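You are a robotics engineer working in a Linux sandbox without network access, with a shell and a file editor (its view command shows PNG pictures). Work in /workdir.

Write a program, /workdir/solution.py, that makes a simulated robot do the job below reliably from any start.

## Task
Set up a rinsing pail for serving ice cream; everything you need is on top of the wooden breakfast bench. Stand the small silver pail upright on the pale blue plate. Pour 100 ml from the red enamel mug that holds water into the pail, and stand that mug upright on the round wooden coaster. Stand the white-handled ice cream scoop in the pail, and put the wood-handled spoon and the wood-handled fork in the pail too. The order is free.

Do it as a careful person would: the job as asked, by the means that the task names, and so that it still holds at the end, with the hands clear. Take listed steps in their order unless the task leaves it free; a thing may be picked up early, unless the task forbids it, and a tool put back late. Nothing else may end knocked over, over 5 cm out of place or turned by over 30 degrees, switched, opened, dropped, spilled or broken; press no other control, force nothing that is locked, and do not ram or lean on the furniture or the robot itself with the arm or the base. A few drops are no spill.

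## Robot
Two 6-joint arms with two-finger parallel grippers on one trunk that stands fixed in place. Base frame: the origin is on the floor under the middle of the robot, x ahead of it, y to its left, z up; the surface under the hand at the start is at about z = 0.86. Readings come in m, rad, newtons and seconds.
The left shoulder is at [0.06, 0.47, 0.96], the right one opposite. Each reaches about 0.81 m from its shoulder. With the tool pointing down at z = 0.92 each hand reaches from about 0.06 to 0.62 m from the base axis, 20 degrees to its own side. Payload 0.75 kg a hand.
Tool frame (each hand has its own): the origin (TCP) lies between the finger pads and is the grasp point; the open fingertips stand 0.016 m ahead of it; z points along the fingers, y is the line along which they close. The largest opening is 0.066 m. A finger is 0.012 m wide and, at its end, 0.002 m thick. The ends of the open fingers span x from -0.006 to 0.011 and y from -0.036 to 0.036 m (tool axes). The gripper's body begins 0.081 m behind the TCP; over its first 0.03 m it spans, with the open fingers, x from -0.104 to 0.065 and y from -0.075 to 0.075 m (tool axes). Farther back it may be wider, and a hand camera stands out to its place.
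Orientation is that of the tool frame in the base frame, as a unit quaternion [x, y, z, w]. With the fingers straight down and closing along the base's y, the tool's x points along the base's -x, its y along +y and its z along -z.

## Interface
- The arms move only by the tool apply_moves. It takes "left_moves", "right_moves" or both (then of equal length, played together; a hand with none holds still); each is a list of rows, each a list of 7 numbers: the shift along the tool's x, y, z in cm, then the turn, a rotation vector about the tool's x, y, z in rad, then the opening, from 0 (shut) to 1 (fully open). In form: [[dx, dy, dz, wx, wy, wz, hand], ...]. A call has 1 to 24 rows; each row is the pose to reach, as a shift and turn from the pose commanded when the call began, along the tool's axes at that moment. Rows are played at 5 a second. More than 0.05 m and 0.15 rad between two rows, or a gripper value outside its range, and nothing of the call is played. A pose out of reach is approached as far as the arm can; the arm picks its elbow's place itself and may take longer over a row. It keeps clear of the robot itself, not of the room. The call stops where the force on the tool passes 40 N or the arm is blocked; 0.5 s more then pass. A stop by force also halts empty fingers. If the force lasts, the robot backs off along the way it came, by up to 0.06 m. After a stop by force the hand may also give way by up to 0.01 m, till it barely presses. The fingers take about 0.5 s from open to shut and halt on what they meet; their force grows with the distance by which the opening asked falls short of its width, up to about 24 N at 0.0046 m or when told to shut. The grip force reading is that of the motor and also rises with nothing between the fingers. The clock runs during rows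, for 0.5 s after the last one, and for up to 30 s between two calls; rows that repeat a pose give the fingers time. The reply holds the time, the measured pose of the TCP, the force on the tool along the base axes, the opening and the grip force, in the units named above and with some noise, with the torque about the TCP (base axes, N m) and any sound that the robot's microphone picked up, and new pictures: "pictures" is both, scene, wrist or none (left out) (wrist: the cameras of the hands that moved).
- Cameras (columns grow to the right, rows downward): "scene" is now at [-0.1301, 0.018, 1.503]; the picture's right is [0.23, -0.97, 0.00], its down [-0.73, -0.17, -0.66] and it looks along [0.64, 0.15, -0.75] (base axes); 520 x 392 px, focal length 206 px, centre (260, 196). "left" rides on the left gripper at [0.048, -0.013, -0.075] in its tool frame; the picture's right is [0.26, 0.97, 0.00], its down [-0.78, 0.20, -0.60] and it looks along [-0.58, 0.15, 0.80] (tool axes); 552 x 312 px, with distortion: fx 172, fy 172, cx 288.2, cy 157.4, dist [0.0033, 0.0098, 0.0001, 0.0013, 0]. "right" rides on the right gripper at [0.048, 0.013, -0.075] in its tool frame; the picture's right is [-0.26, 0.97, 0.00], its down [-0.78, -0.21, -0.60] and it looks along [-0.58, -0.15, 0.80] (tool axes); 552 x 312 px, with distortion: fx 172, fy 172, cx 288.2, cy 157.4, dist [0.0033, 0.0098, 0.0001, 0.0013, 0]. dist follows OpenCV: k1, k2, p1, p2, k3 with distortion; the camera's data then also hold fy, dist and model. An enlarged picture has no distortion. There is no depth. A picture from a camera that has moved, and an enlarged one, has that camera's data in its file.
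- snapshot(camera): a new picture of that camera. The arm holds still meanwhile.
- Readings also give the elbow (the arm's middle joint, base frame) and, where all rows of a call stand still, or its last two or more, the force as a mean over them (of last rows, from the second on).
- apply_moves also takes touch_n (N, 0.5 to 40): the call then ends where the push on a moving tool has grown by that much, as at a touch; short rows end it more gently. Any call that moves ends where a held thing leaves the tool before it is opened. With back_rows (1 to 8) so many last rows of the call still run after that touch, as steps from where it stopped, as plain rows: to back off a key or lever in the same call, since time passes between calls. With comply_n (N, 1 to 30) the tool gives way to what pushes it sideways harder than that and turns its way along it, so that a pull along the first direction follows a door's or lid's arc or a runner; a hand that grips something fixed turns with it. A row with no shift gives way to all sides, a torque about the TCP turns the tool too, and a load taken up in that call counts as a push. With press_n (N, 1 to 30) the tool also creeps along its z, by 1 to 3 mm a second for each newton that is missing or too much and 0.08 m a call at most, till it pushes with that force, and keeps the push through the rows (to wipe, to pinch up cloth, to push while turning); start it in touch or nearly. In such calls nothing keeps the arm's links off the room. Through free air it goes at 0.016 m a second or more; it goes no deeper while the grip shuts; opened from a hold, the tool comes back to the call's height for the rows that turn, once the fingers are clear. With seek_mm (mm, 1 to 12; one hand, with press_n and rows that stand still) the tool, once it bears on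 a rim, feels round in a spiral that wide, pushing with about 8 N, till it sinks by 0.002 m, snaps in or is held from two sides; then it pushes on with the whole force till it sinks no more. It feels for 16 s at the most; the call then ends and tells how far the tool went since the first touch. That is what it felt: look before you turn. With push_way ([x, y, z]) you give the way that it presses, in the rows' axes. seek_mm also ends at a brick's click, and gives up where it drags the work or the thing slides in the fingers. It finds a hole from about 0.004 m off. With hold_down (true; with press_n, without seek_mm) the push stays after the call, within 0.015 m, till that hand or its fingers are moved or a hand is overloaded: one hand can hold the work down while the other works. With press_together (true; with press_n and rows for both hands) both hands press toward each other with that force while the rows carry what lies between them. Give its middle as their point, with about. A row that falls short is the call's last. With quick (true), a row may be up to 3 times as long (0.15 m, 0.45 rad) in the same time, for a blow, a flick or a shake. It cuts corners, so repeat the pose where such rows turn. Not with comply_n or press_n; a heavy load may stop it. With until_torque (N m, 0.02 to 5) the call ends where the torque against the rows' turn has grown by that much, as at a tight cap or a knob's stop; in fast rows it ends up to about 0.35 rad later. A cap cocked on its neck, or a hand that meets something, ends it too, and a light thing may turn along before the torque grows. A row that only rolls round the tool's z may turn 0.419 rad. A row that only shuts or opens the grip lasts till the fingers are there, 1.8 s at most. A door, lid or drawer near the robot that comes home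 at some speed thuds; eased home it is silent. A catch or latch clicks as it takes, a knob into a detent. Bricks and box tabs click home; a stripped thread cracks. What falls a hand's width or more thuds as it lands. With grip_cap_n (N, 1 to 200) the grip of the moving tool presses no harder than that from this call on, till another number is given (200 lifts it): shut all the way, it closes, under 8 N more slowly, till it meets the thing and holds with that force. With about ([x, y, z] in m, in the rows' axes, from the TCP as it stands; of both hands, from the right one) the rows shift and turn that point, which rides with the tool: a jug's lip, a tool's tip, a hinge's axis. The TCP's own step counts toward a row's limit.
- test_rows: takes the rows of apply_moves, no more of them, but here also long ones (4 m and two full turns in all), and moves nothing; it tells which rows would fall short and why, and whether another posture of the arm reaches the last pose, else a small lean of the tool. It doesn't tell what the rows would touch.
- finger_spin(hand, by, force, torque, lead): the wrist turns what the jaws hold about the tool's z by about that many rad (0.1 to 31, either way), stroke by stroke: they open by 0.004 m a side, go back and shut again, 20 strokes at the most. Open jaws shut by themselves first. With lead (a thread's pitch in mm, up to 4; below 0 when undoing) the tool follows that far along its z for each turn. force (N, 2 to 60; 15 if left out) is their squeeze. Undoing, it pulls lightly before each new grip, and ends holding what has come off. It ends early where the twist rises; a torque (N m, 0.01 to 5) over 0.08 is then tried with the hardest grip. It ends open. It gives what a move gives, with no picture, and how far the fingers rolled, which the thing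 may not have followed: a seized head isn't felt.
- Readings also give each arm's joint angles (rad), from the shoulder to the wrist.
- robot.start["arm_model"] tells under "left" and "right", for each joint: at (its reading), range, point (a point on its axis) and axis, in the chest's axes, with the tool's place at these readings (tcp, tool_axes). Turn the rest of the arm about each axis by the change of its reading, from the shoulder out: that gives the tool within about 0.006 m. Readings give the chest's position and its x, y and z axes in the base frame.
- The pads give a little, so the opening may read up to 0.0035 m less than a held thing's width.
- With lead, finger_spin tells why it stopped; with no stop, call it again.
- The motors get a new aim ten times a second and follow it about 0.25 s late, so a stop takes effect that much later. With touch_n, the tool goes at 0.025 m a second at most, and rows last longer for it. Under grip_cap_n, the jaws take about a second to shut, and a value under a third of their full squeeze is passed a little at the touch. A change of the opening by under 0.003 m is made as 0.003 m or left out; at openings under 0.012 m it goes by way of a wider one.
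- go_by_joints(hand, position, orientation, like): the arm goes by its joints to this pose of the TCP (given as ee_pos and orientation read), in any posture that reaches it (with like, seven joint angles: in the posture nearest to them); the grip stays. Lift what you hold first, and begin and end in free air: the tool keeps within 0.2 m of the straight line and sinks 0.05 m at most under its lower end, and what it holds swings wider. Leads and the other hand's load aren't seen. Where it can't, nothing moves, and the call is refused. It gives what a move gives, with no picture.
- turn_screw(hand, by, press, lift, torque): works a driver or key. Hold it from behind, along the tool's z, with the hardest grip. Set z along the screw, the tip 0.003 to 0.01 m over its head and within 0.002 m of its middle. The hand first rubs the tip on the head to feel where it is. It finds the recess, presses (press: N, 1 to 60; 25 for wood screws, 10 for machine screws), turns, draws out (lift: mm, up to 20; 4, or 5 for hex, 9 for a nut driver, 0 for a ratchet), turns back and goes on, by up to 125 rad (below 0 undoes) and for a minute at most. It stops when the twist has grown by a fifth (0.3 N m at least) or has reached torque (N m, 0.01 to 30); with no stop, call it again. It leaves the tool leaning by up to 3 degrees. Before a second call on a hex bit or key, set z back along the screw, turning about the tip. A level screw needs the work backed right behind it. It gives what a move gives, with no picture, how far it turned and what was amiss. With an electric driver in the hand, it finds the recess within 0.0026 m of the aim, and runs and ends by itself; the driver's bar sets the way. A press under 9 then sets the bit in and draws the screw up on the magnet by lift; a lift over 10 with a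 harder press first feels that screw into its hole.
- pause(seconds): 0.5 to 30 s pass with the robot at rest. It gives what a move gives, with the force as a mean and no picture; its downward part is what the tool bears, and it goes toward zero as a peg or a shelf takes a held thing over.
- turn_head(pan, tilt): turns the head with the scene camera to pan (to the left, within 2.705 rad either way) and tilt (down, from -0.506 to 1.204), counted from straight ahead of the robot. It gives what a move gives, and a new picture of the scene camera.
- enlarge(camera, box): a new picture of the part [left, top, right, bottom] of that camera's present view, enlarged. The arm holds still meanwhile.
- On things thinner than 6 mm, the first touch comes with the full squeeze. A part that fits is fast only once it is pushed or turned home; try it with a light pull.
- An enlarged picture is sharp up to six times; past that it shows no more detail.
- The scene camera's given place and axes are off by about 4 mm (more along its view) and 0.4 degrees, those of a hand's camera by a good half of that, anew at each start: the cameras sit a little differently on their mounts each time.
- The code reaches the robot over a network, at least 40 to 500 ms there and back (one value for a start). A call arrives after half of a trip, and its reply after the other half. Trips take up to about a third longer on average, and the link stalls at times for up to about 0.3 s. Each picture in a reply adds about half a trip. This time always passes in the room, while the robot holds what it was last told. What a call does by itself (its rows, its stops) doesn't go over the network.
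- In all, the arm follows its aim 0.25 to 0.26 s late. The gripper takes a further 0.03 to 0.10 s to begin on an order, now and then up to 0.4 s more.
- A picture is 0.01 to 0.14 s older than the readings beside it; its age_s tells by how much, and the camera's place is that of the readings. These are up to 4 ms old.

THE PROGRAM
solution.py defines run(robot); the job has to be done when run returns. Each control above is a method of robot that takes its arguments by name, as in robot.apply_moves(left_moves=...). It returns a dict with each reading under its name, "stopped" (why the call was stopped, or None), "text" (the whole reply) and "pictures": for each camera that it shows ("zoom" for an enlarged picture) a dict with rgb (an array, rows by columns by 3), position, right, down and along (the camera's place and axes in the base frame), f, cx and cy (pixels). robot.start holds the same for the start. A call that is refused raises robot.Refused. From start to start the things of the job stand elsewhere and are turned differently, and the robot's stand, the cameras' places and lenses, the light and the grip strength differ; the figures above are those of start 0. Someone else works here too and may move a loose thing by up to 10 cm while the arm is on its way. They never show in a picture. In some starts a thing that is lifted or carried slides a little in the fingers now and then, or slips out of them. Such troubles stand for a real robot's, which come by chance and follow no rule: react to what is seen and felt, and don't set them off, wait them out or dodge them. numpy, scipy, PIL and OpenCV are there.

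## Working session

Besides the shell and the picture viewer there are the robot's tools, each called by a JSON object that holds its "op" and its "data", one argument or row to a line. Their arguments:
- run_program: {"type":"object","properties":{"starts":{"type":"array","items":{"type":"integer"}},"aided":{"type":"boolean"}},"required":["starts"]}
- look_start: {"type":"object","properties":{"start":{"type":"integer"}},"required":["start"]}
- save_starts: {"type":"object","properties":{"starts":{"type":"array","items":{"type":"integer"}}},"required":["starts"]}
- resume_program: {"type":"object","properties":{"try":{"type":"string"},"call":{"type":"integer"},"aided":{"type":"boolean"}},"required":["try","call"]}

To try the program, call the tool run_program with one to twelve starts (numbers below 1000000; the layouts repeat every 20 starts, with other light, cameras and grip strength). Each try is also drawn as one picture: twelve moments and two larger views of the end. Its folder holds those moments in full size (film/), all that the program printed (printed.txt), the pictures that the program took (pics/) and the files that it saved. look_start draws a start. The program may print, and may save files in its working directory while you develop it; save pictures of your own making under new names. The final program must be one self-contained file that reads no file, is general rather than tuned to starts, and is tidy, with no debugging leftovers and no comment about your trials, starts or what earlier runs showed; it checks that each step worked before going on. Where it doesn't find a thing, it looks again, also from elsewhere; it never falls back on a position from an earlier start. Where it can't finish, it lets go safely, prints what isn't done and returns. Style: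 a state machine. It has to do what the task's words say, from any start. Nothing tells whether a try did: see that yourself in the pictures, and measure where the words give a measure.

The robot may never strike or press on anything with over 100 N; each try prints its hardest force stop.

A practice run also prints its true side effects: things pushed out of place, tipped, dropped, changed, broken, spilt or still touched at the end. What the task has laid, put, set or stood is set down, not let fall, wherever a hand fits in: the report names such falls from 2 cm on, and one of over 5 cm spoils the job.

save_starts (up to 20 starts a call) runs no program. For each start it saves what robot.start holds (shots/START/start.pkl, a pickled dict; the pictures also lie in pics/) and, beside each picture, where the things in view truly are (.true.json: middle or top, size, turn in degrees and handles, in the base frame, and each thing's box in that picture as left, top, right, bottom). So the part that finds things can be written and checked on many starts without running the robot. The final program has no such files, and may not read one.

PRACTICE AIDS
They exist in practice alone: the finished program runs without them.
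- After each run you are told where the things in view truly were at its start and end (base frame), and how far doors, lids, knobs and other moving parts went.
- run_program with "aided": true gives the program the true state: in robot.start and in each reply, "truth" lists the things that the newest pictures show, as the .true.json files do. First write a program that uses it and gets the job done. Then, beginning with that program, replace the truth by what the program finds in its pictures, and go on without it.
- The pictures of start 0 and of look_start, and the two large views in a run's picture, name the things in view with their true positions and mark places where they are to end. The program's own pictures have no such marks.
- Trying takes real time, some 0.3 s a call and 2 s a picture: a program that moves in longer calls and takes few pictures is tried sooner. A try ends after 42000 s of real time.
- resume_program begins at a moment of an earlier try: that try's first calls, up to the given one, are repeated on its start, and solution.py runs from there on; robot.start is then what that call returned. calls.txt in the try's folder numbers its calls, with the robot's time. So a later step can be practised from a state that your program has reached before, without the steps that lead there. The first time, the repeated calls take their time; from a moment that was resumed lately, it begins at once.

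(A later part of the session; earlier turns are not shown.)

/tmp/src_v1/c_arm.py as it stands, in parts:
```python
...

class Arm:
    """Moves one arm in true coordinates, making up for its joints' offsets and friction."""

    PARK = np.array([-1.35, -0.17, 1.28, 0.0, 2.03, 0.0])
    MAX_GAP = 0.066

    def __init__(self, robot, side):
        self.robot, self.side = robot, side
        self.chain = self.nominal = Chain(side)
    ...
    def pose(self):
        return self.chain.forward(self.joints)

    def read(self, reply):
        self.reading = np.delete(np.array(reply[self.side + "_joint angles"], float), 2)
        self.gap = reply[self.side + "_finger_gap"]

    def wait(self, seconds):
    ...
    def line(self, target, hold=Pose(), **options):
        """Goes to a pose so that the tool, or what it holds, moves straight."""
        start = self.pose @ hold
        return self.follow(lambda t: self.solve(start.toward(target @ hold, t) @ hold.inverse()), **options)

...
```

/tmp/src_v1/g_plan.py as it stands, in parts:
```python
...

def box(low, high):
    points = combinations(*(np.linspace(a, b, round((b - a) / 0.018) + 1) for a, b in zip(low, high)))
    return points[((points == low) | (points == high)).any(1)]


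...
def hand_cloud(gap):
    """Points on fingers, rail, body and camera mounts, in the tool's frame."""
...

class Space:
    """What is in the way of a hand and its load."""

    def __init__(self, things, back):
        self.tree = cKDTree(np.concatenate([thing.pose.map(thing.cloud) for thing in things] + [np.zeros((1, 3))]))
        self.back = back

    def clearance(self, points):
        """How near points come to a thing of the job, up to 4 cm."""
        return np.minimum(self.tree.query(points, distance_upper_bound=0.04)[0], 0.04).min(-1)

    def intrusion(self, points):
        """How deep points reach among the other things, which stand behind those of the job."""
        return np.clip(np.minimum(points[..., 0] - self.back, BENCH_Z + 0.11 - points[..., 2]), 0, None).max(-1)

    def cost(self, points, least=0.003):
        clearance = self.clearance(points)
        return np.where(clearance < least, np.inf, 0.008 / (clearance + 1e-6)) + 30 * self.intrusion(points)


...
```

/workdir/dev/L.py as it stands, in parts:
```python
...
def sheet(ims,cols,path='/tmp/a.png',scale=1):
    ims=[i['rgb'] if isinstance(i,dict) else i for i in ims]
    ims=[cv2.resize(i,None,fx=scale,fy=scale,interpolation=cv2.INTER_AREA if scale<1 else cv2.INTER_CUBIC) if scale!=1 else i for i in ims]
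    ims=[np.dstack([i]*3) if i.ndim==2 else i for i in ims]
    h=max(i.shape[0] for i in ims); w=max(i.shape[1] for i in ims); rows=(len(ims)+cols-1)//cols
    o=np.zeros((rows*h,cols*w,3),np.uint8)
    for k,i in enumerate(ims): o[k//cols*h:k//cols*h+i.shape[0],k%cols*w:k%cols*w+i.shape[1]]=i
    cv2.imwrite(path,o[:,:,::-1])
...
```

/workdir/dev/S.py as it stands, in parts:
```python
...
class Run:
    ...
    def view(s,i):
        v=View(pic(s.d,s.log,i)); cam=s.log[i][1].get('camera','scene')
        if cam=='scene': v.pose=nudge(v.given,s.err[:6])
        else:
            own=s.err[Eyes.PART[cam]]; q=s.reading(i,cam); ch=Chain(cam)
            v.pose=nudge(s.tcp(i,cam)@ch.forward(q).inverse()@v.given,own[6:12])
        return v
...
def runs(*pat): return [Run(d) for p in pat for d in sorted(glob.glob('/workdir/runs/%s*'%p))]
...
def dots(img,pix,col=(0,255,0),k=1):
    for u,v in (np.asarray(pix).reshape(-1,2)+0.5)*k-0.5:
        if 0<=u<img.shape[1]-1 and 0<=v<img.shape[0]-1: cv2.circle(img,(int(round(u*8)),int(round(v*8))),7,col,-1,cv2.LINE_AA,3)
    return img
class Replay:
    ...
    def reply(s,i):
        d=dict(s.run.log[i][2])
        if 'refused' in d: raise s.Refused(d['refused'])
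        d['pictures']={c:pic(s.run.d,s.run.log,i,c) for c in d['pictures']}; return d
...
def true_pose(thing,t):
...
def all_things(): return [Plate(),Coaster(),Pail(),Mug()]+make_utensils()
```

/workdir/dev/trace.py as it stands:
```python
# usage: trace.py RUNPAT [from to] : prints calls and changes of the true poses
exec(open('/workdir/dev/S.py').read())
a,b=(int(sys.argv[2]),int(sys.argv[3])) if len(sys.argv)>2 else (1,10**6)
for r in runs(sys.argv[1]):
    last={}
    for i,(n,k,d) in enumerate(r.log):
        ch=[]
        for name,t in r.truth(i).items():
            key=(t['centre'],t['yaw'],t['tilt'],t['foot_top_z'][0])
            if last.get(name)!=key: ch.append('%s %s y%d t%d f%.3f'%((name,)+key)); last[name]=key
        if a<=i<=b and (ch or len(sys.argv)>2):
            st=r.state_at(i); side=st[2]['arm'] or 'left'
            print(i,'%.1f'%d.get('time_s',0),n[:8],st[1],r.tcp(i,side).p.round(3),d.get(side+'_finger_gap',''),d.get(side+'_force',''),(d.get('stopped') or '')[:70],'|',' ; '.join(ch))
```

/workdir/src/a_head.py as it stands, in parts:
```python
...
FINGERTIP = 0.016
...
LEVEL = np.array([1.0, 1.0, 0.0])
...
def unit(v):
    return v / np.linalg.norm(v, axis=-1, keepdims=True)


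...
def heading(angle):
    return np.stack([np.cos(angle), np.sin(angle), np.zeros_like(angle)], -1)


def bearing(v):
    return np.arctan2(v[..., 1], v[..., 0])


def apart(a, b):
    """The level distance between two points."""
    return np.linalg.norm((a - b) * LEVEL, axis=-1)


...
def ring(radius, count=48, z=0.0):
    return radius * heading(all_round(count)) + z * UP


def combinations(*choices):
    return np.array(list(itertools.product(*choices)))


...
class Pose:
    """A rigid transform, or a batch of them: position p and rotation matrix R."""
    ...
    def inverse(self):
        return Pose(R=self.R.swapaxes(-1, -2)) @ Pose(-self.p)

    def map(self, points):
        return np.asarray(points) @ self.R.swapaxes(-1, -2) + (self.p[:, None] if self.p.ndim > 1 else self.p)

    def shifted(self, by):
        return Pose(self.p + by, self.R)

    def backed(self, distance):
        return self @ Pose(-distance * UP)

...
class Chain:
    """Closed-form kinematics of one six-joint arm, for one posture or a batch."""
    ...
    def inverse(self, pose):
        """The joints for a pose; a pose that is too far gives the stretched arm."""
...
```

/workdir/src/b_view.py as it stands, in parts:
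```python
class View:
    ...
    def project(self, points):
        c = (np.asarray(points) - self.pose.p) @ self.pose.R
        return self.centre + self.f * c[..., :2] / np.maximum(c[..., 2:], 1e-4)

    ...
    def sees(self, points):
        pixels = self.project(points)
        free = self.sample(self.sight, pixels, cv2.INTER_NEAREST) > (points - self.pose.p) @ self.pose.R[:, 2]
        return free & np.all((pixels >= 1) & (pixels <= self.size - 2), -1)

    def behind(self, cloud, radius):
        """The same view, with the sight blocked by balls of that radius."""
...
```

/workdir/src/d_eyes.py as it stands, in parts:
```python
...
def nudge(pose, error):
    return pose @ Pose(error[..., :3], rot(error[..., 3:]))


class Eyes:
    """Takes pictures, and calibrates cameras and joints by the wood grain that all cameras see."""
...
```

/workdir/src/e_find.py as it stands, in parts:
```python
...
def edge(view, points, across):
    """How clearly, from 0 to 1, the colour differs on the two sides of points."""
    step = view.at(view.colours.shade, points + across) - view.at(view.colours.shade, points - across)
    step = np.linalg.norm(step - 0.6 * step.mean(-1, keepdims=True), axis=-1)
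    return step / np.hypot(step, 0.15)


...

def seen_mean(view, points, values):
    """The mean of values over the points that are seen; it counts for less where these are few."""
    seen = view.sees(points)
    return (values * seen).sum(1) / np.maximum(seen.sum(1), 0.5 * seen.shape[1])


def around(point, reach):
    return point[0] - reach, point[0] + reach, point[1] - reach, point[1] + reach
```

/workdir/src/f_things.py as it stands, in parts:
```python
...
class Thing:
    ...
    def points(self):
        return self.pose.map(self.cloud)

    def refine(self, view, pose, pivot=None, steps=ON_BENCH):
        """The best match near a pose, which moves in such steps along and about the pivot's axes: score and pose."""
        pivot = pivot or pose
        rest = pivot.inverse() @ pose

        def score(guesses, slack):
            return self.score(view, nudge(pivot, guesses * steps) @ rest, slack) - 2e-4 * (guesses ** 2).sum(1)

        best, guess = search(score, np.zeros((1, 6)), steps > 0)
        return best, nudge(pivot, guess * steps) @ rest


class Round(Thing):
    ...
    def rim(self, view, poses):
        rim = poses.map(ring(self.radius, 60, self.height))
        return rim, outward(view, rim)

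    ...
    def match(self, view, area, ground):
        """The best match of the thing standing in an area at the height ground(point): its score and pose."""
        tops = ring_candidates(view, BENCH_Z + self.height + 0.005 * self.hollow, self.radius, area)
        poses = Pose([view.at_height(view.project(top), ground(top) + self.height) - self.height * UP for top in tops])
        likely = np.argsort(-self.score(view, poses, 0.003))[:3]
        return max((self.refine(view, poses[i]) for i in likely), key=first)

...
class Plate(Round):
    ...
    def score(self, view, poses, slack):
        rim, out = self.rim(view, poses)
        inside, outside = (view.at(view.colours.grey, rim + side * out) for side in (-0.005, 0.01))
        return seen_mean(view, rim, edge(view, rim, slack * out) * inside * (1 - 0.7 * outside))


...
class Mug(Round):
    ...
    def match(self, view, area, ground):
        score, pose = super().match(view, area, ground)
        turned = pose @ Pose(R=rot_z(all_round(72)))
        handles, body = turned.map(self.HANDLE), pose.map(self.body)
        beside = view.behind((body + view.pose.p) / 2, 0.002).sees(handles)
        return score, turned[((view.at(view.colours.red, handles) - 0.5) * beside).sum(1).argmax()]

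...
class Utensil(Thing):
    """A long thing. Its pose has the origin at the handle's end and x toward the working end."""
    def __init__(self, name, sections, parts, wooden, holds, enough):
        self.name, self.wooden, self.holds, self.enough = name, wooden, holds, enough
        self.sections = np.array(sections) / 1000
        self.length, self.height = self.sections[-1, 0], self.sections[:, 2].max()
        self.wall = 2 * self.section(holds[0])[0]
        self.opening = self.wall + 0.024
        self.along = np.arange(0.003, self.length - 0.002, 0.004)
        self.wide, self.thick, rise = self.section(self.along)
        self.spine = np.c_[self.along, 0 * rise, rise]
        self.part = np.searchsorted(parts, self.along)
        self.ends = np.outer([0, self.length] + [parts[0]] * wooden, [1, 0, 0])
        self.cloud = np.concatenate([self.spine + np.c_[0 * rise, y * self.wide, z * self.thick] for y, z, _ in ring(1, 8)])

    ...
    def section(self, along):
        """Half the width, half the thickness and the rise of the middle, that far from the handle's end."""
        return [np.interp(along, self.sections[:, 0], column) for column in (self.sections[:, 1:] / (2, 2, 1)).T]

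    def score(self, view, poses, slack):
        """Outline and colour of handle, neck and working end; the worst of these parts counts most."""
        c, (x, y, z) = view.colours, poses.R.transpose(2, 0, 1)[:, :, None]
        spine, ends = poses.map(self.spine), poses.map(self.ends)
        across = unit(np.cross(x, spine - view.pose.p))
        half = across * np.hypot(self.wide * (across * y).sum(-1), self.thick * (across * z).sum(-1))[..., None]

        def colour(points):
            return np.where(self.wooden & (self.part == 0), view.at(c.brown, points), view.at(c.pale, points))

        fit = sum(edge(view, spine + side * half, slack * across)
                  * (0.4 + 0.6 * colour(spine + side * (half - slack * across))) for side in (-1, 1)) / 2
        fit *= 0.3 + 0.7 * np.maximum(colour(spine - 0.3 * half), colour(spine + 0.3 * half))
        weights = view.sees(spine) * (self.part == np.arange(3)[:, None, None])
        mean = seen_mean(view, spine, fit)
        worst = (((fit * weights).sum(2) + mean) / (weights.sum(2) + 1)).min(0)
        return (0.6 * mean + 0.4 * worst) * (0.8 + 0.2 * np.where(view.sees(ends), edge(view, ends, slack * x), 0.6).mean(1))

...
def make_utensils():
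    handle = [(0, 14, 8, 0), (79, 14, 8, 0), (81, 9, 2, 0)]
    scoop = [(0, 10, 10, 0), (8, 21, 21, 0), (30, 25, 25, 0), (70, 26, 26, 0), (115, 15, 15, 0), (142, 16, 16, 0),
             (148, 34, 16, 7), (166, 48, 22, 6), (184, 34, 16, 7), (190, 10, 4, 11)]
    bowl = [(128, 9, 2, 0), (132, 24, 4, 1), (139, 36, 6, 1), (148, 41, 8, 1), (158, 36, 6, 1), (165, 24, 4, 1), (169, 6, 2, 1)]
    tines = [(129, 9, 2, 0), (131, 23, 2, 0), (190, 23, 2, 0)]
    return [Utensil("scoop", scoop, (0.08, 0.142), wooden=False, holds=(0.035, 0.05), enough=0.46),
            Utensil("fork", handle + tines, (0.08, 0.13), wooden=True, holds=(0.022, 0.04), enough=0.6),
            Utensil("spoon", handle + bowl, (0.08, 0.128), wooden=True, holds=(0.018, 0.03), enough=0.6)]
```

View /tmp/a.png

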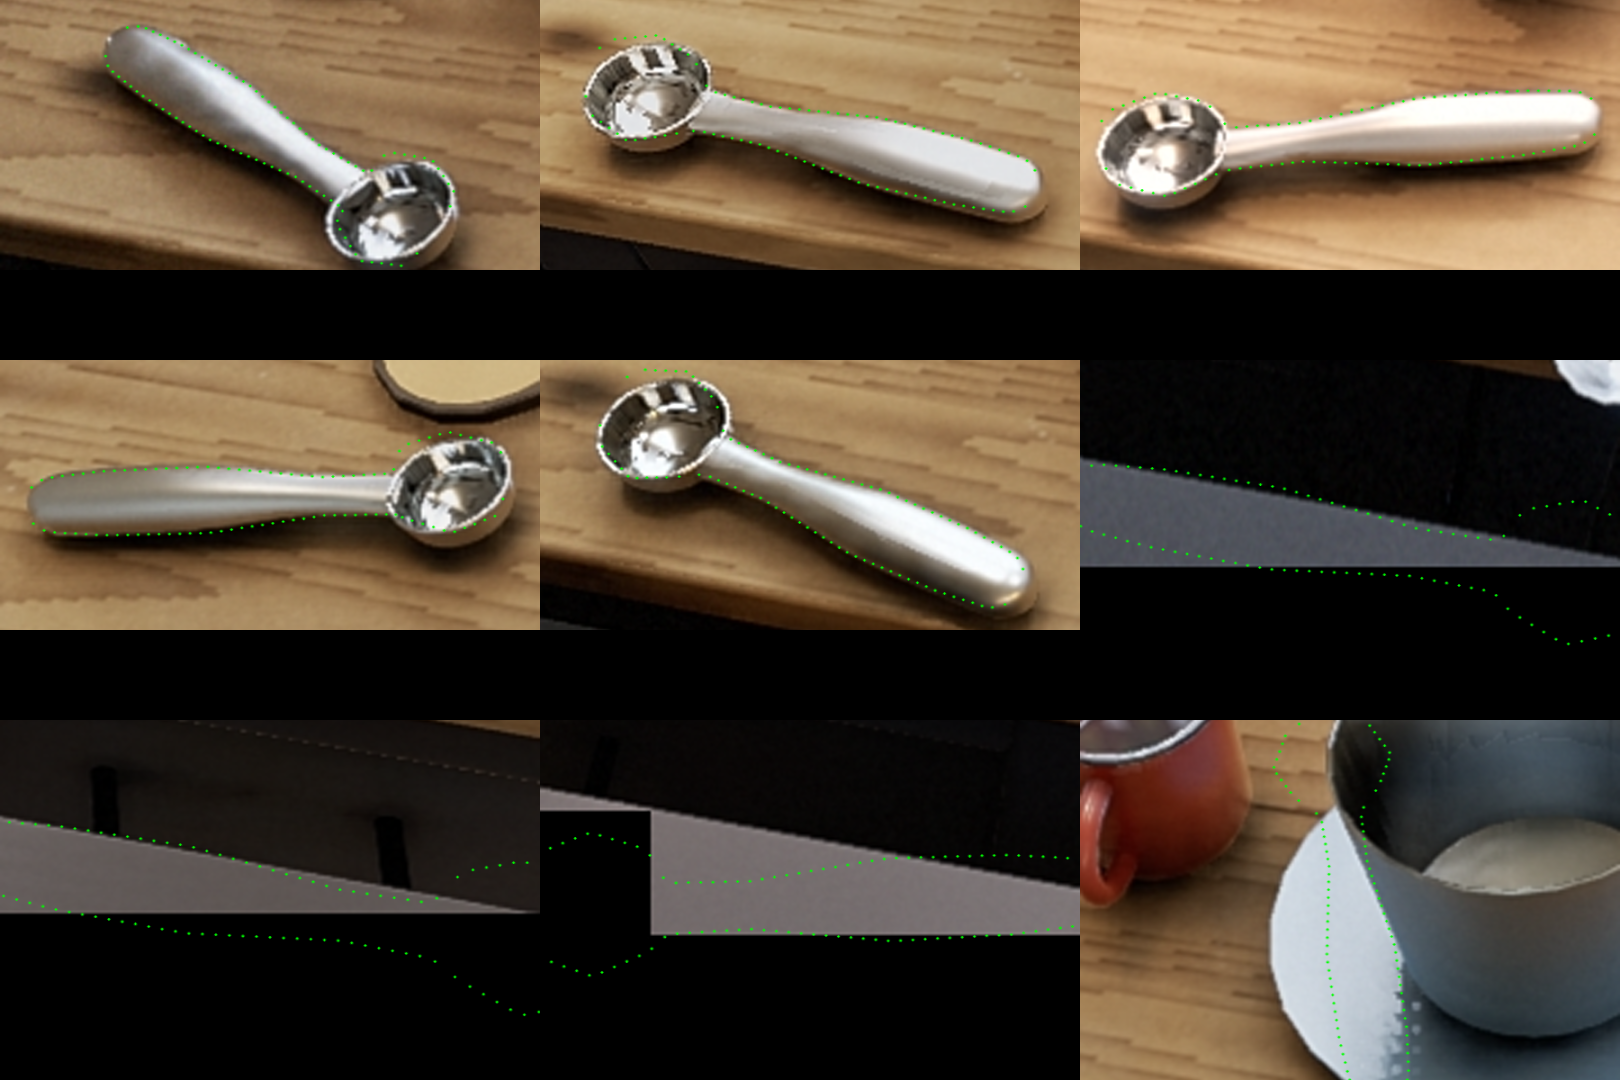

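```bash
cd /workdir && python3 - <<'E'
p='src/f_things.py'; s=open(p).read()
a=s.index('        fit = sum(edge(view, spine + side'); b=s.index('        worst = (((fit')
s=s[:a]+'''        left, right = (edge(view, spine + side * half, slack * across)
                       * (0.4 + 0.6 * colour(spine + side * (half - slack * across))) for side in (-1, 1))
        fit = np.sqrt(left * right) * (0.3 + 0.7 * np.maximum(colour(spine - 0.3 * half), colour(spine + 0.3 * half)))
        seen = view.sees(spine - 1.2 * half) & view.sees(spine + 1.2 * half)
        mean, weights = seen_mean(seen, fit), seen * (self.part == np.arange(3)[:, None, None])
'''+s[b:]
import re
s=re.sub(r'seen_mean\(view, (\w+), ',r'seen_mean(view.sees(\1), ',s)
open(p,'w').write(s)
p='src/e_find.py'; s=open(p).read()
s=s.replace('def seen_mean(view, points, values):','def seen_mean(seen, values):').replace('    seen = view.sees(points)\n','')
open(p,'w').write(s)
E
grep -n seen_mean src/*.py | cut -c1-150
cat > /tmp/t.py <<'E'
exec(open('/workdir/dev/S.py').read())
data=[]
sc=make_utensils()[0]
for r in runs('017','018'):
    v=r.sv(1); T=r.truth_at(r.surveys()[1][-1]); sc.pose=true_pose(sc,T['scoop'])
    s,p=sc.match(v,around(sc.middle,0.08),None); data.append((v,p))
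def build(rise,thick,wide,l0,neck,hw):
    c=(190+l0)/2; R=(190-l0)/2
    head=[(c+R*u,wide*math.sqrt(1-u*u),thick*math.sqrt(1-u*u),rise) for u in(-.75,-.4,0,.4,.75,.98)]
    return Utensil('scoop',[(0,12,12,0),(7,21,21,0),(30,hw-1,hw-1,0),(70,hw,hw,0),(115,neck,neck,0),(l0,neck+1,neck+1,0)]+head,(0.08,l0/1000),False,(.035,),0)
def ev(x):
    u=build(*x); return np.mean([u.refine(v,p)[0] for v,p in data])
x=np.array([0,30,48,142,15,26.]); best=ev(x); print(best)
for it in range(2):
  for i,st in enumerate([2,4,2,2,1,1]):
    for sg in(1,-1):
        while True:
            y=x.copy(); y[i]+=sg*st; e=ev(y)
            if e>best: x,best=y,e
            else: break
  print(x,best)
E
python3 /tmp/t.py
```

```text
src/e_find.py:69:def seen_mean(seen, values):
src/f_things.py:81:        return seen_mean(view.sees(rim), edge(view, rim, slack * out) * inside * (1 - 0.7 * outside))
src/f_things.py:92:        return seen_mean(view.sees(rim), fit * view.at(view.colours.wood, rim - 0.004 * out))
src/f_things.py:101:        rim, outline = (seen_mean(view.sees(curve), edge(view, curve, slack * out))
src/f_things.py:105:        return rim ** (1 - share) * outline ** share * ramp(seen_mean(view.sees(inside), view.at(view.colours.grey, inside)), 0, 0
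src/f_things.py:129:        return seen_mean(view.sees(bead), fit) * ramp(seen_mean(view.sees(wall), view.at(red, wall)), 0.1, 0.45)
src/f_things.py:202:        mean, weights = seen_mean(seen, fit), seen * (self.part == np.arange(3)[:, None, None])
0.58273686884067
[  0.  34.  46. 142.  12.  21.] 0.6469004578170352
[  0.  18.  42. 148.  11.  21.] 0.6806319214147065
```

```bash
cd /workdir && python3 - <<'E'
p='src/f_things.py'; s=open(p).read()
a=s.index('    scoop = [(0, 10'); b=s.index('    bowl = [')
s=s[:a]+'''    scoop = [(0, 12, 12), (7, 21, 21), (30, 24, 24), (70, 25, 25), (115, 14, 14), (143, 15, 15),
             (148, 32, 20), (157, 44, 28), (166, 48, 30), (175, 44, 28), (184, 32, 20), (190, 8, 6)]
    bowl = [(128, 9, 2), (132, 24, 4), (139, 36, 6), (148, 41, 8), (158, 36, 6), (165, 24, 4), (169, 6, 2)]
    tines = [(129, 9, 2), (131, 23, 2), (190, 23, 2)]
'''+s[s.index('    return [Utensil("scoop"'):]
s=s.replace('handle = [(0, 14, 8, 0), (79, 14, 8, 0), (81, 9, 2, 0)]','handle = [(0, 14, 8), (79, 14, 8), (81, 9, 2)]')
s=s.replace('''        self.length, self.height = self.sections[-1, 0], self.sections[:, 2].max()
''','''        self.length, self.height = self.sections[-1, 0], 2 * self.section(0.07)[1]
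''')
s=s.replace('''        self.wide, self.thick, rise = self.section(self.along)
        self.spine = np.c_[self.along, 0 * rise, rise]
''','''        self.wide, self.thick = self.section(self.along)
        self.spine = np.outer(self.along, [1, 0, 0])
''')
s=s.replace('np.concatenate([self.spine + np.c_[0 * rise, y * self.wide, z * self.thick] for y, z, _ in ring(1, 8)])','np.concatenate([np.c_[self.along, y * self.wide, z * self.thick] for y, z, _ in ring(1, 8)])')
s=s.replace('''        """Half the width, half the thickness and the rise of the middle, that far from the handle's end."""
        return [np.interp(along, self.sections[:, 0], column) for column in (self.sections[:, 1:] / (2, 2, 1)).T]''','''        """Half the width and half the thickness, that far from the handle's end."""
        return [np.interp(along, self.sections[:, 0], column / 2) for column in self.sections[:, 1:].T]''')
open(p,'w').write(s)
E
export ONLY=scoopforkspoon; (python3 dev/ev1.py 017 018_start[34]) > /tmp/e1.txt 2>&1 & (python3 dev/ev1.py 018_start[5-9]) > /tmp/e2.txt 2>&1; wait; cat /tmp/e1.txt /tmp/e2.txt | grep -E "start. [13] |true"
cat > /tmp/t.py <<'E'
exec(open('/workdir/dev/S.py').read())
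r=runs('018_start7')[0]
for i in r.pics():
    st=r.state_at(i); p=list(r.log[i][2]['pictures'].values())[0]
    if abs(p['f']-760)>8: print(i,r.log[i][1].get('camera'),int(p['f']),st[1],st[2]['thing'],end=' | ')
E
python3 /tmp/t.py
```

```text
start0 1 plate 0.98/0.17 0,0 | scoop 0.60/0.28 2,0 | fork 0.81/0.44 2,0 | spoon 0.72/0.50 2,0
start0 3 plate 0.98/0.08 -1,0 | scoop 0.60/0.28 2,0 | fork 0.81/0.47 2,0 | spoon 0.78/0.51 2,0
start1 1 plate 0.98/0.14 0,0 | scoop 0.61/0.11 6,5 | fork 0.91/0.43 -1,0 | spoon 0.73/0.54 -2,0
start1 3 plate 0.98/0.04 0,0 | scoop 0.60/0.24 6,3 | fork 0.85/0.40 -1,1 | spoon 0.72/0.47 -2,0
start2 1 plate 0.97/0.05 0,0 | scoop 0.65/0.18 5,3 | fork 0.86/0.41 0,0 | spoon 0.71/0.52 -1,-1
start2 3 plate 0.95/0.04 0,0 | scoop 0.63/0.22 4,3 | fork 0.74/0.37 1,0 | spoon 0.68/0.43 0,-1
start3 1 plate 0.97/0.17 0,0 | scoop 0.60/0.18 1,2 | fork 0.88/0.49 2,-1 | spoon 0.75/0.51 3,-2
start3 3 plate 0.97/0.11 0,0 | scoop 0.59/0.22 1,2 | fork 0.83/0.48 3,-1 | spoon 0.75/0.48 3,-2
start4 1 plate 0.95/0.23 0,0 | scoop 0.59/0.22 4,2 | fork 0.81/0.42 -2,-1 | spoon 0.82/0.52 1,-1
start4 3 plate 0.96/0.11 0,0 | scoop 0.55/0.22 4,3 | fork 0.81/0.38 -2,-1 | spoon 0.73/0.52 1,0
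plate true min 0.95 med 0.97 false max 0.24 err max 0.7
scoop true min 0.55 med 0.60 false max 0.29 err max 7.6
fork true min 0.74 med 0.81 false max 0.49 err max 2.9
spoon true min 0.66 med 0.73 false max 0.54 err max 3.7
start5 1 plate 0.97/0.07 0,0 | scoop 0.56/0.14 4,1 | fork 0.84/0.46 -1,0 | spoon 0.79/0.52 2,-2
start5 3 plate 0.97/0.06 0,0 | scoop 0.56/0.20 2,1 | fork 0.83/0.39 -1,0 | spoon 0.79/0.52 2,-2
start6 1 plate 0.97/0.27 0,0 | scoop 0.51/0.24 3,2 | fork 0.88/0.51 -1,1 | spoon 0.74/0.52 -2,-1
start6 3 plate 0.97/0.14 0,0 | scoop 0.50/0.29 3,3 | fork 0.80/0.50 -1,-1 | spoon 0.73/0.49 -2,-1
start7 1 plate 0.96/0.28 0,0 | scoop 0.71/0.22 2,1 | fork 0.87/0.37 2,-1 | spoon 0.72/0.52 3,-1
start7 3 plate 0.96/0.11 0,0 | scoop 0.70/0.22 2,2 | fork 0.83/0.38 2,0 | spoon 0.72/0.50 3,-1
start8 1 plate 0.98/0.19 0,0 | scoop 0.68/0.19 3,1 | fork 0.79/0.50 2,0 | spoon 0.76/0.50 1,-2
start8 3 plate 0.96/0.07 -1,0 | scoop 0.69/0.23 3,4 | fork 0.81/0.50 2,-1 | spoon 0.76/0.52 1,-1
start9 1 plate 0.97/0.23 0,0 | scoop 0.52/0.24 1,1 | fork 0.87/0.57 1,1 | spoon 0.81/0.53 1,0
start9 3 plate 0.97/0.23 -1,0 | scoop 0.53/0.24 1,1 | fork 0.85/0.45 1,1 | spoon 0.81/0.51 2,0
plate true min 0.96 med 0.97 false max 0.30 err max 1.3
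scoop true min 0.50 med 0.56 false max 0.29 err max 5.1
fork true min 0.77 med 0.83 false max 0.57 err max 3.0
spoon true min 0.72 med 0.76 false max 0.53 err max 3.4
3 None 207 prepare None | 11 left 172 prepare None | 14 left 172 prepare None | 17 left 172 prepare None | 21 left 172 prepare None | 24 left 172 prepare None | 29 right 172 prepare None | 32 right 172 prepare None | 35 right 172 prepare None | 39 right 172 prepare None | 42 right 172 prepare None | 51 left 172 travel pail | 53 left 172 travel pail | 54 scene 1000 travel pail | 58 left 172 take pail | 63 left 172 take pail | 64 scene 999 take pail | 69 left 172 bear pail | 70 scene 899 bear pail | 84 scene 1298 travel pail | 89 scene 2397 choose pail | 93 left 172 travel mug | 95 left 172 travel mug | 96 scene 999 travel mug | 100 left 172 take mug | 105 left 172 take mug | 106 scene 999 take mug | 110 scene 999 bear mug | 113 left 172 gauge mug | 117 scene 999 gauge mug | 121 left 172 gauge mug | 127 left 172 bear mug | 128 scene 899 bear mug | 142 scene 1300 travel mug | 150 left 172 travel scoop | 152 left 172 travel scoop | 153 scene 999 travel scoop | 157 left 172 take scoop | 162 left 172 take scoop | 163 scene 1000 take scoop | 167 left 172 travel scoop | 168 scene 899 travel scoop | 170 scene 899 travel scoop | 177 scene 1300 travel scoop | 185 right 172 travel spoon | 187 right 172 travel spoon | 188 scene 999 travel spoon | 198 right 172 take spoon | 203 right 172 take spoon | 204 scene 999 take spoon | 209 right 172 travel spoon | 210 scene 899 travel spoon | 212 scene 899 travel spoon | 219 scene 1300 travel spoon | 227 right 172 travel fork | 229 right 172 travel fork | 230 scene 999 travel fork | 232 right 172 recover fork | 233 scene 699 recover fork | 239 scene 1300 travel fork | 247 right 172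 travel fork | 249 right 172 travel fork | 250 scene 999 travel fork | 260 right 172 take fork | 265 right 172 take fork | 266 scene 1000 take fork | 274 right 172 travel fork | 275 scene 899 travel fork | 277 scene 899 travel fork | 284 scene 1300 travel fork | 
```

```bash
cd /workdir && cat > /tmp/t.py <<'E'
exec(open('/workdir/dev/S.py').read())
for r in runs('017','018'):
    T=r.truth_at(len(r.log)-1); things=all_things(); pail=things[2]; pail.pose=Pose(true_pose(pail,T['pail']).p)
    for u in things[4:]:
        t=T[u.name]
        if t['tilt']<8: continue
        p=pail.pose.inverse()@true_pose(u,t); end=p.p; d=p.R[:,0]; tip=p.map([u.length,0,0])
        s=np.linspace(0,.12,121); pts=end+s[:,None]*d; dist=np.hypot(apart(pts,0)-.0655,pts[:,2]-.1); k=dist.argmin()
        print(r.name[4:],u.name,'elev %.0f'%np.degrees(-np.arcsin(d[2])),'lean %.0f'%np.degrees(bearing(-d)),'offset %.0f'%(1000*np.cross(unit(-d*LEVEL),end)[2]),'tip r %.0f z %.0f'%(1000*apart(tip,0),1000*tip[2]),'overhang %.0f dist %.0f'%(1000*s[k],1000*dist[k]),'tilt',t['tilt'],'foot %.0f'%(1000*(t['foot_top_z'][0]-pail.pose.p[2])))
E
python3 /tmp/t.py; python3 dev/trace.py 018_start4 280 294 | cut -c1-220; python3 dev/trace.py 018_start9 266 279 | cut -c1-220
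```

```text
start0 scoop elev 46 lean -14 offset 5 tip r 45 z 5 overhang 45 dist 13 tilt 47 foot -7
start0 fork elev -0 lean 117 offset -2 tip r 115 z 89 overhang 9 dist 11 tilt 136 foot 19
start0 spoon elev -0 lean 57 offset -14 tip r 100 z 64 overhang 6 dist 36 tilt 138 foot 3
start1 scoop elev 46 lean -48 offset 7 tip r 45 z 5 overhang 46 dist 14 tilt 47 foot -6
start1 fork elev -0 lean 9 offset -53 tip r 106 z 99 overhang 61 dist 1 tilt 87 foot 15
start1 spoon elev -0 lean 133 offset 16 tip r 69 z 62 overhang 39 dist 38 tilt 46 foot -2
start2 scoop elev 46 lean -48 offset 9 tip r 46 z 4 overhang 45 dist 13 tilt 47 foot -7
start2 fork elev -0 lean 82 offset -14 tip r 123 z 74 overhang 4 dist 26 tilt 134 foot 1
start2 spoon elev -0 lean 27 offset -14 tip r 100 z 64 overhang 6 dist 36 tilt 137 foot 2
start3 scoop elev 47 lean -149 offset -4 tip r 43 z 4 overhang 46 dist 13 tilt 47 foot -7
start3 spoon elev -0 lean 121 offset 11 tip r 104 z 65 overhang 1 dist 35 tilt 135 foot 0
start4 scoop elev 45 lean 19 offset -2 tip r 45 z 4 overhang 44 dist 12 tilt 45 foot -4
start4 spoon elev -0 lean 171 offset -10 tip r 70 z 60 overhang 34 dist 40 tilt 44 foot -3
start6 scoop elev 48 lean -41 offset 14 tip r 41 z 4 overhang 50 dist 11 tilt 48 foot -7
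start7 scoop elev 47 lean -125 offset -10 tip r 44 z 4 overhang 47 dist 12 tilt 46 foot -6
start7 fork elev -0 lean 143 offset 4 tip r 128 z 75 overhang 0 dist 25 tilt 131 foot 0
start7 spoon elev -0 lean 116 offset 12 tip r 104 z 65 overhang 2 dist 35 tilt 135 foot 0
start8 scoop elev 47 lean -106 offset -7 tip r 44 z 4 overhang 46 dist 13 tilt 46 foot -5
start8 spoon elev -0 lean 128 offset -1 tip r 119 z 73 overhang 116 dist 27 tilt 128 foot 3
start9 scoop elev 49 lean 19 offset 20 tip r 42 z 4 overhang 53 dist 12 tilt 50 foot -7
start9 fork elev -0 lean -54 offset -125 tip r 129 z -9 overhang 120 dist 127 tilt 180 foot -13
start9 spoon elev -0 lean -93 offset 14 tip r 68 z 62 overhang 39 dist 38 tilt 47 foot -4
280 469.7 apply_mo travel [ 0.332 -0.02   1.035] 0.0138 [-4.8, -15.0, -1.8]  | fork [0.339, 0.041, 1.027] y5 t58 f1.013
281 474.5 apply_mo travel [0.319 0.119 1.144] 0.0138 [-5.0, -17.5, -2.0]  | fork [0.338, 0.153, 1.093] y136 t112 f1.002
282 475.7 pause travel [0.319 0.119 1.144] 0.0138 [-6.1, -17.8, -1.6]  | fork [0.338, 0.153, 1.092] y136 t112 f1.002
283 0.0 snapshot travel [0.319 0.119 1.144]    | 
284 0.0 enlarge travel [0.319 0.119 1.144]    | 
285 480.2 apply_mo travel [0.319 0.117 1.055] 0.0138 [-0.7, 0.8, 19.6]  | scoop [0.363, 0.2, 0.946] y-159 t46 f0.869 ; spoon [0.328, 0.206, 0.933] y-99 t44 f0.870 ; fork [0.329, 0.145, 1.004] y136 t103 f0.910
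286 0.0 enlarge travel [0.319 0.117 1.055]    | 
287 482.0 apply_mo travel [0.32  0.118 1.021] 0.0227 [0.2, 3.7, 4.9]  | spoon [0.328, 0.207, 0.933] y-100 t44 f0.870 ; fork [0.31, 0.118, 0.988] y153 t144 f0.929
288 483.3 apply_mo travel [0.32  0.118 1.02 ] 0.0378 [1.3, 1.2, 4.3]  | 
289 485.5 apply_mo withdraw [0.286 0.083 1.013] 0.0378 [4.8, 17.3, -6.4]  | scoop [0.362, 0.2, 0.945] y-160 t45 f0.869 ; spoon [0.328, 0.207, 0.933] y-99 t44 f0.870 ; fork [0.368, 0.05, 0.865] y-79 t1 f0.860
290 490.1 apply_mo travel [ 0.471 -0.255  1.295] 0.0378 [1.9, 3.0, -5.6]  | fork [0.368, 0.05, 0.864] y-79 t0 f0.860
291 494.6 apply_mo travel [ 0.264 -0.646  1.356] 0.0378 [2.6, 0.8, -7.5]  | 
292 499.2 apply_mo travel [ 0.146 -0.731  1.202] 0.0378 [-2.6, 11.2, -15.3]  | 
293 500.2 go_by_jo travel [ 0.121 -0.739  1.2  ] 0.0378 [0.7, -0.6, 6.7]  | 
294 0.0 enlarge travel [ 0.121 -0.739  1.2  ]    | 
266 444.7 apply_mo travel [0.264 0.167 1.138] 0.0139 [-0.3, -2.0, -7.4]  | fork [0.298, 0.175, 1.088] y143 t104 f0.998
267 445.9 pause travel [0.264 0.167 1.139] 0.0139 [0.3, -3.2, -6.8]  | fork [0.298, 0.175, 1.088] y143 t104 f0.999
268 0.0 snapshot travel [0.264 0.167 1.139]    | 
269 0.0 enlarge travel [0.264 0.167 1.139]    | 
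270 450.3 apply_mo travel [0.262 0.168 1.026] 0.0139 [-2.0, -0.6, 10.6]  | pail [0.339, 0.196, 0.923] y115 t0 f0.873 ; scoop [0.356, 0.223, 0.949] y-161 t50 f0.866 ; spoon [0.352, 0.177, 0.935] y-2 t47 f0.868 ; fork [0.3
271 0.0 enlarge travel [0.262 0.168 1.026]    | 
272 452.4 apply_mo travel [0.262 0.168 1.027] 0.0229 [-0.2, 0.2, -1.3]  | spoon [0.352, 0.177, 0.935] y-3 t47 f0.869 ; fork [0.276, 0.073, 0.867] y33 t156 f0.857
273 453.8 apply_mo travel [0.262 0.168 1.026] 0.0378 [-0.6, 0.1, -0.5]  | fork [0.275, 0.072, 0.864] y36 t180 f0.860
274 455.9 apply_mo withdraw [0.233 0.128 1.023] 0.0378 [3.8, 19.2, -5.3]  | 
275 460.2 apply_mo travel [ 0.524 -0.171  1.186] 0.0378 [-1.3, -1.6, -7.5]  | 
276 464.6 apply_mo travel [ 0.47  -0.607  1.231] 0.0378 [0.2, -0.4, -7.4]  | 
277 468.9 apply_mo travel [ 0.148 -0.731  1.2  ] 0.0378 [1.1, -1.1, -8.7]  | 
278 469.9 go_by_jo travel [ 0.122 -0.739  1.199] 0.0378 [0.1, 0.7, 5.5]  | 
279 0.0 enlarge travel [ 0.122 -0.739  1.199]    | 
```

```bash
cd /workdir
python3 - <<'E'
p='src/g_plan.py'; s=open(p).read()
a=s.index('def box('); b=s.index('class Space')
new='''def hand_cloud(gap, fineness=1):
    """Points on fingers, rail, body and camera mounts, in the tool's frame."""
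    back, x, y, side = combinations(np.linspace(0, 0.096, 13 * fineness), np.linspace(-1, 1, 2 * fineness + 1),
                                    np.linspace(0, 1, fineness + 1), (-1, 1)).T
    parts = [np.c_[x * (0.006 + np.minimum(0.014, (0.2 + 0.1 * x) * back)),
                   side * (gap / 2 + y * np.minimum(0.032, 0.002 + 0.55 * back)), FINGERTIP - back]]
    for low, high in [((-0.035, -0.075, -0.11), (0.035, 0.075, -0.081)), ((-0.035, -0.04, -0.23), (0.035, 0.04, -0.12)),
                      ((-0.104, -0.025, -0.15), (-0.045, 0.025, -0.095)), ((0.04, -0.035, -0.13), (0.07, 0.035, -0.068))]:
        box = combinations(*(np.linspace(a, b, fineness * round((b - a) / 0.018) + 1) for a, b in zip(low, high)))
        parts.append(box[((box == low) | (box == high)).any(1)])
    return np.concatenate(parts)


'''
s=s[:a]+s[b:]
open(p,'w').write(s)
p='src/c_arm.py'; s=open(p).read()
s=s.replace('class Arm:',new+'class Arm:')
s=s.replace('''        self.gap = reply[self.side + "_finger_gap"]
''','''        self.gap, self.elbow = reply[self.side + "_finger_gap"], reply[self.side + "_elbow"]

    def blocking(self, view):
        """The view with this arm blocking the sight."""
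        links = np.linspace(self.elbow, [self.chain.shoulder, self.pose.backed(Chain.HAND).p], 12).reshape(-1, 3)
        return view.behind(self.pose.map(hand_cloud(self.gap, 3)), 0.0045).behind(links, 0.045)
''')
open(p,'w').write(s)
p='src/f_things.py'; s=open(p).read()
s=s.replace('def refine(self, view, pose,','def refine(self, views, pose,')
s=s.replace('''            return self.score(view, nudge(pivot, guesses * steps) @ rest, slack) - 2e-4 * (guesses ** 2).sum(1)
''','''            poses = nudge(pivot, guesses * steps) @ rest
            return np.mean([self.score(view, poses, slack) for view in views], 0) - 2e-4 * (guesses ** 2).sum(1)
''')
s=s.replace('self.refine(view, poses[i])','self.refine([view], poses[i])')
open(p,'w').write(s)
E
cat >> dev/S.py <<'E'
def _arm(s,i,side):
    while side+'_ee_pos' not in s.log[i][2]: i-=1
    a=Arm.__new__(Arm); a.side=side; e=s.err[Eyes.PART[side]]; a.offsets=e[:6]; a.chain=Chain(side,e[12:]); a.nominal=Chain(side); a.read(s.log[i][2]); return a
def _mview(s,i):
    v=s.view(i)
    for side in('left','right'): v=s.arm(i,side).blocking(v)
    return v
Run.arm=_arm; Run.mview=_mview
def _kind(s,i):
    p=list(s.log[i][2]['pictures'].values())[0]; return s.log[i][1].get('camera'),int(round(p['f'],-1))
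Run.kind=_kind
def shade(v):
    im=v.rgb.copy(); m=v.sight<8; im[m]=im[m]*0.6+np.array([0,0,100]); return im
def draw(im,v,t,p,col=(0,255,0)):
    if isinstance(t,Utensil):
        sp=p.map(t.spine); ac=unit(np.cross(p.R[:,0],sp-v.pose.p)); half=ac*np.hypot(t.wide*(ac@p.R[:,1]),t.thick*(ac@p.R[:,2]))[:,None]; pts=np.r_[sp+half,sp-half]
    else: pts=t.rim(v,p[None])[0][0]
    s=v.sees(pts); dots(im,v.project(pts[s]),col); dots(im,v.project(pts[~s]),(255,0,255)); return im
def text(im,t): cv2.putText(im,t,(8,18),0,0.55,(255,255,0),1,cv2.LINE_AA); return im
E
cat > dev/ev2.py <<'E'
# hand-camera checks before the grasp
exec(open('/workdir/dev/S.py').read())
out=collections.defaultdict(list); ims=[]; rng=np.random.default_rng(1)
for r in runs(*sys.argv[1:]):
    P=r.pics(); line=[]
    for n,i in enumerate(P[:-1]):
        st=r.state_at(i); cam,f=r.kind(i)
        if cam not in('left','right') or not st[2]['thing']: continue
        a=r.arm(i,cam); t={t.name:t for t in all_things()}[st[2]['thing']]
        if a.gap<t.opening-0.003 or st[1]=='recover': continue
        if st[1]!='take' and r.kind(P[n+1])[0]!='scene': continue
        v=r.mview(i); t.pose=Pose(*st[2]['poses'][t.name])
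        s,p=t.refine([v],t.pose); e=(p.map(t.cloud).mean(0)-t.points.mean(0))*1000
        F=max(t.refine([v],t.pose.shifted(heading(rng.uniform(0,7))*rng.uniform(0.035,0.09)))[0] for _ in range(5))
        line.append('%s %.2f/%.2f %d,%d'%(t.name[:3],s,F,round(e[0]),round(e[1])))
        out[t.name,st[1]].append((s,F,np.hypot(*e[:2])))
        ims.append((s,text(draw(shade(v),v,t,p),'%s %d %.2f'%(r.name,i,s))))
    print(r.name[4:],' | '.join(line),flush=True)
for n,a in out.items():
    a=np.array(a); print(n,'true',np.sort(a[:,0])[:4].round(2),'med %.2f false'%np.median(a[:,0]),np.sort(a[:,1])[-3:].round(2))
ims.sort(key=first); sheet([x[1] for x in ims[:12]],3)
E
python3 dev/ev2.py 017 018
```

```text
start0 pai 0.70/0.45 -2,1 | pai 0.30/0.58 1,5 | mug 0.78/0.26 -1,-2 | mug 0.82/0.10 -2,-2 | sco 0.86/0.46 -2,-5 | sco 0.89/0.47 -2,-3 | spo 0.42/0.16 -6,2 | spo 0.36/0.05 -9,3 | for 0.01/0.48 2,3 | for 0.51/0.32 -2,-1 | for 0.42/0.10 2,1
start1 pai 0.82/0.46 -2,0 | pai 0.50/0.49 0,1 | pai 0.82/0.48 -1,1 | pai 0.45/0.58 6,7 | mug 0.85/0.20 -1,2 | mug 0.85/0.14 -1,1 | sco 0.86/0.25 -1,-2 | sco 0.79/0.10 -1,-2 | spo 0.68/0.16 -1,0 | spo 0.60/0.19 1,-1 | for 0.68/0.21 -1,-1 | for 0.69/0.18 1,-1
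start2 pai 0.90/0.53 -2,-1 | pai 0.93/0.47 -2,-1 | mug 0.91/0.12 1,2 | mug 0.91/0.09 0,2 | sco 0.84/0.06 -2,0 | sco 0.80/0.28 -1,-1 | spo 0.53/0.12 -3,2 | spo 0.06/0.31 -7,0 | spo 0.69/0.19 -2,0 | spo 0.65/0.34 1,-2 | for 0.73/0.01 -3,0 | for 0.82/0.32 -2,1
start3 pai 0.94/0.55 -2,2 | pai 0.64/0.57 2,-3 | mug 0.83/0.11 0,1 | mug 0.69/0.32 -1,2 | sco 0.62/0.22 -3,-2 | sco 0.52/0.31 -2,0 | spo 0.80/0.53 -1,2 | spo 0.81/0.13 0,0
start4 pai 0.91/0.60 -1,-1 | pai 0.93/0.47 0,0 | mug 0.87/0.00 0,1 | mug 0.91/0.00 0,1 | sco 0.70/0.05 -1,-4 | sco 0.55/0.28 0,-3 | sco 0.72/0.15 -2,-4 | sco 0.55/0.14 -1,-3 | spo 0.32/0.11 -1,2 | spo 0.40/0.06 -1,1 | for 0.53/0.12 0,1 | for 0.50/0.05 -3,-1
start5 pai 0.75/0.49 1,2 | pai 0.32/0.47 3,17 | mug 0.80/0.09 -1,1 | mug 0.84/0.16 -1,1
start6 pai 0.80/0.51 0,-1 | pai 0.37/0.58 5,4 | mug 0.67/0.09 0,1 | mug 0.76/0.35 -2,1 | sco 0.62/0.32 0,-3 | sco 0.56/0.42 -2,-3
start7 pai 0.83/0.50 1,2 | pai 0.44/0.49 6,6 | mug 0.83/0.16 0,1 | mug 0.92/0.03 0,1 | sco 0.69/0.21 -2,2 | sco 0.60/0.20 -1,-1 | spo 0.76/0.29 -1,2 | spo 0.85/0.13 -1,2 | for 0.01/0.26 0,0 | for 0.59/0.11 -2,0 | for 0.57/0.19 2,-1
start8 pai 0.91/0.50 -2,-2 | pai 0.94/0.39 -1,0 | mug 0.85/0.15 -1,1 | mug 0.89/0.10 -1,1 | sco 0.74/0.21 -3,2 | sco 0.64/0.38 -2,2 | spo 0.70/0.04 -1,-1 | spo 0.67/0.05 1,0
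start9 pai 0.90/0.51 0,-2 | pai 0.93/0.57 2,0 | mug 0.71/0.06 -1,1 | mug 0.86/0.16 -2,2 | sco 0.26/0.39 29,9 | sco 0.86/0.04 1,-1 | sco 0.87/0.38 0,1 | spo 0.74/0.16 1,0 | spo 0.83/0.19 -1,-1 | for 0.70/0.07 0,0 | for 0.56/0.19 1,-1
('pail', 'travel') true [0.7  0.75 0.8  0.82] med 0.83 false [0.53 0.55 0.6 ]
('pail', 'take') true [0.3  0.32 0.37 0.44] med 0.50 false [0.58 0.58 0.58]
('mug', 'travel') true [0.67 0.71 0.78 0.8 ] med 0.83 false [0.16 0.2  0.26]
('mug', 'take') true [0.69 0.76 0.82 0.84] med 0.85 false [0.16 0.32 0.35]
('scoop', 'travel') true [0.26 0.62 0.62 0.69] med 0.72 false [0.32 0.39 0.46]
('scoop', 'take') true [0.52 0.55 0.55 0.56] med 0.62 false [0.38 0.42 0.47]
('spoon', 'travel') true [0.32 0.42 0.53 0.68] med 0.69 false [0.19 0.29 0.53]
('spoon', 'take') true [0.06 0.36 0.4  0.6 ] med 0.65 false [0.19 0.31 0.34]
('fork', 'travel') true [0.01 0.01 0.51 0.53] med 0.56 false [0.26 0.32 0.48]
('fork', 'take') true [0.42 0.5  0.56 0.57] med 0.56 false [0.19 0.19 0.32]
```

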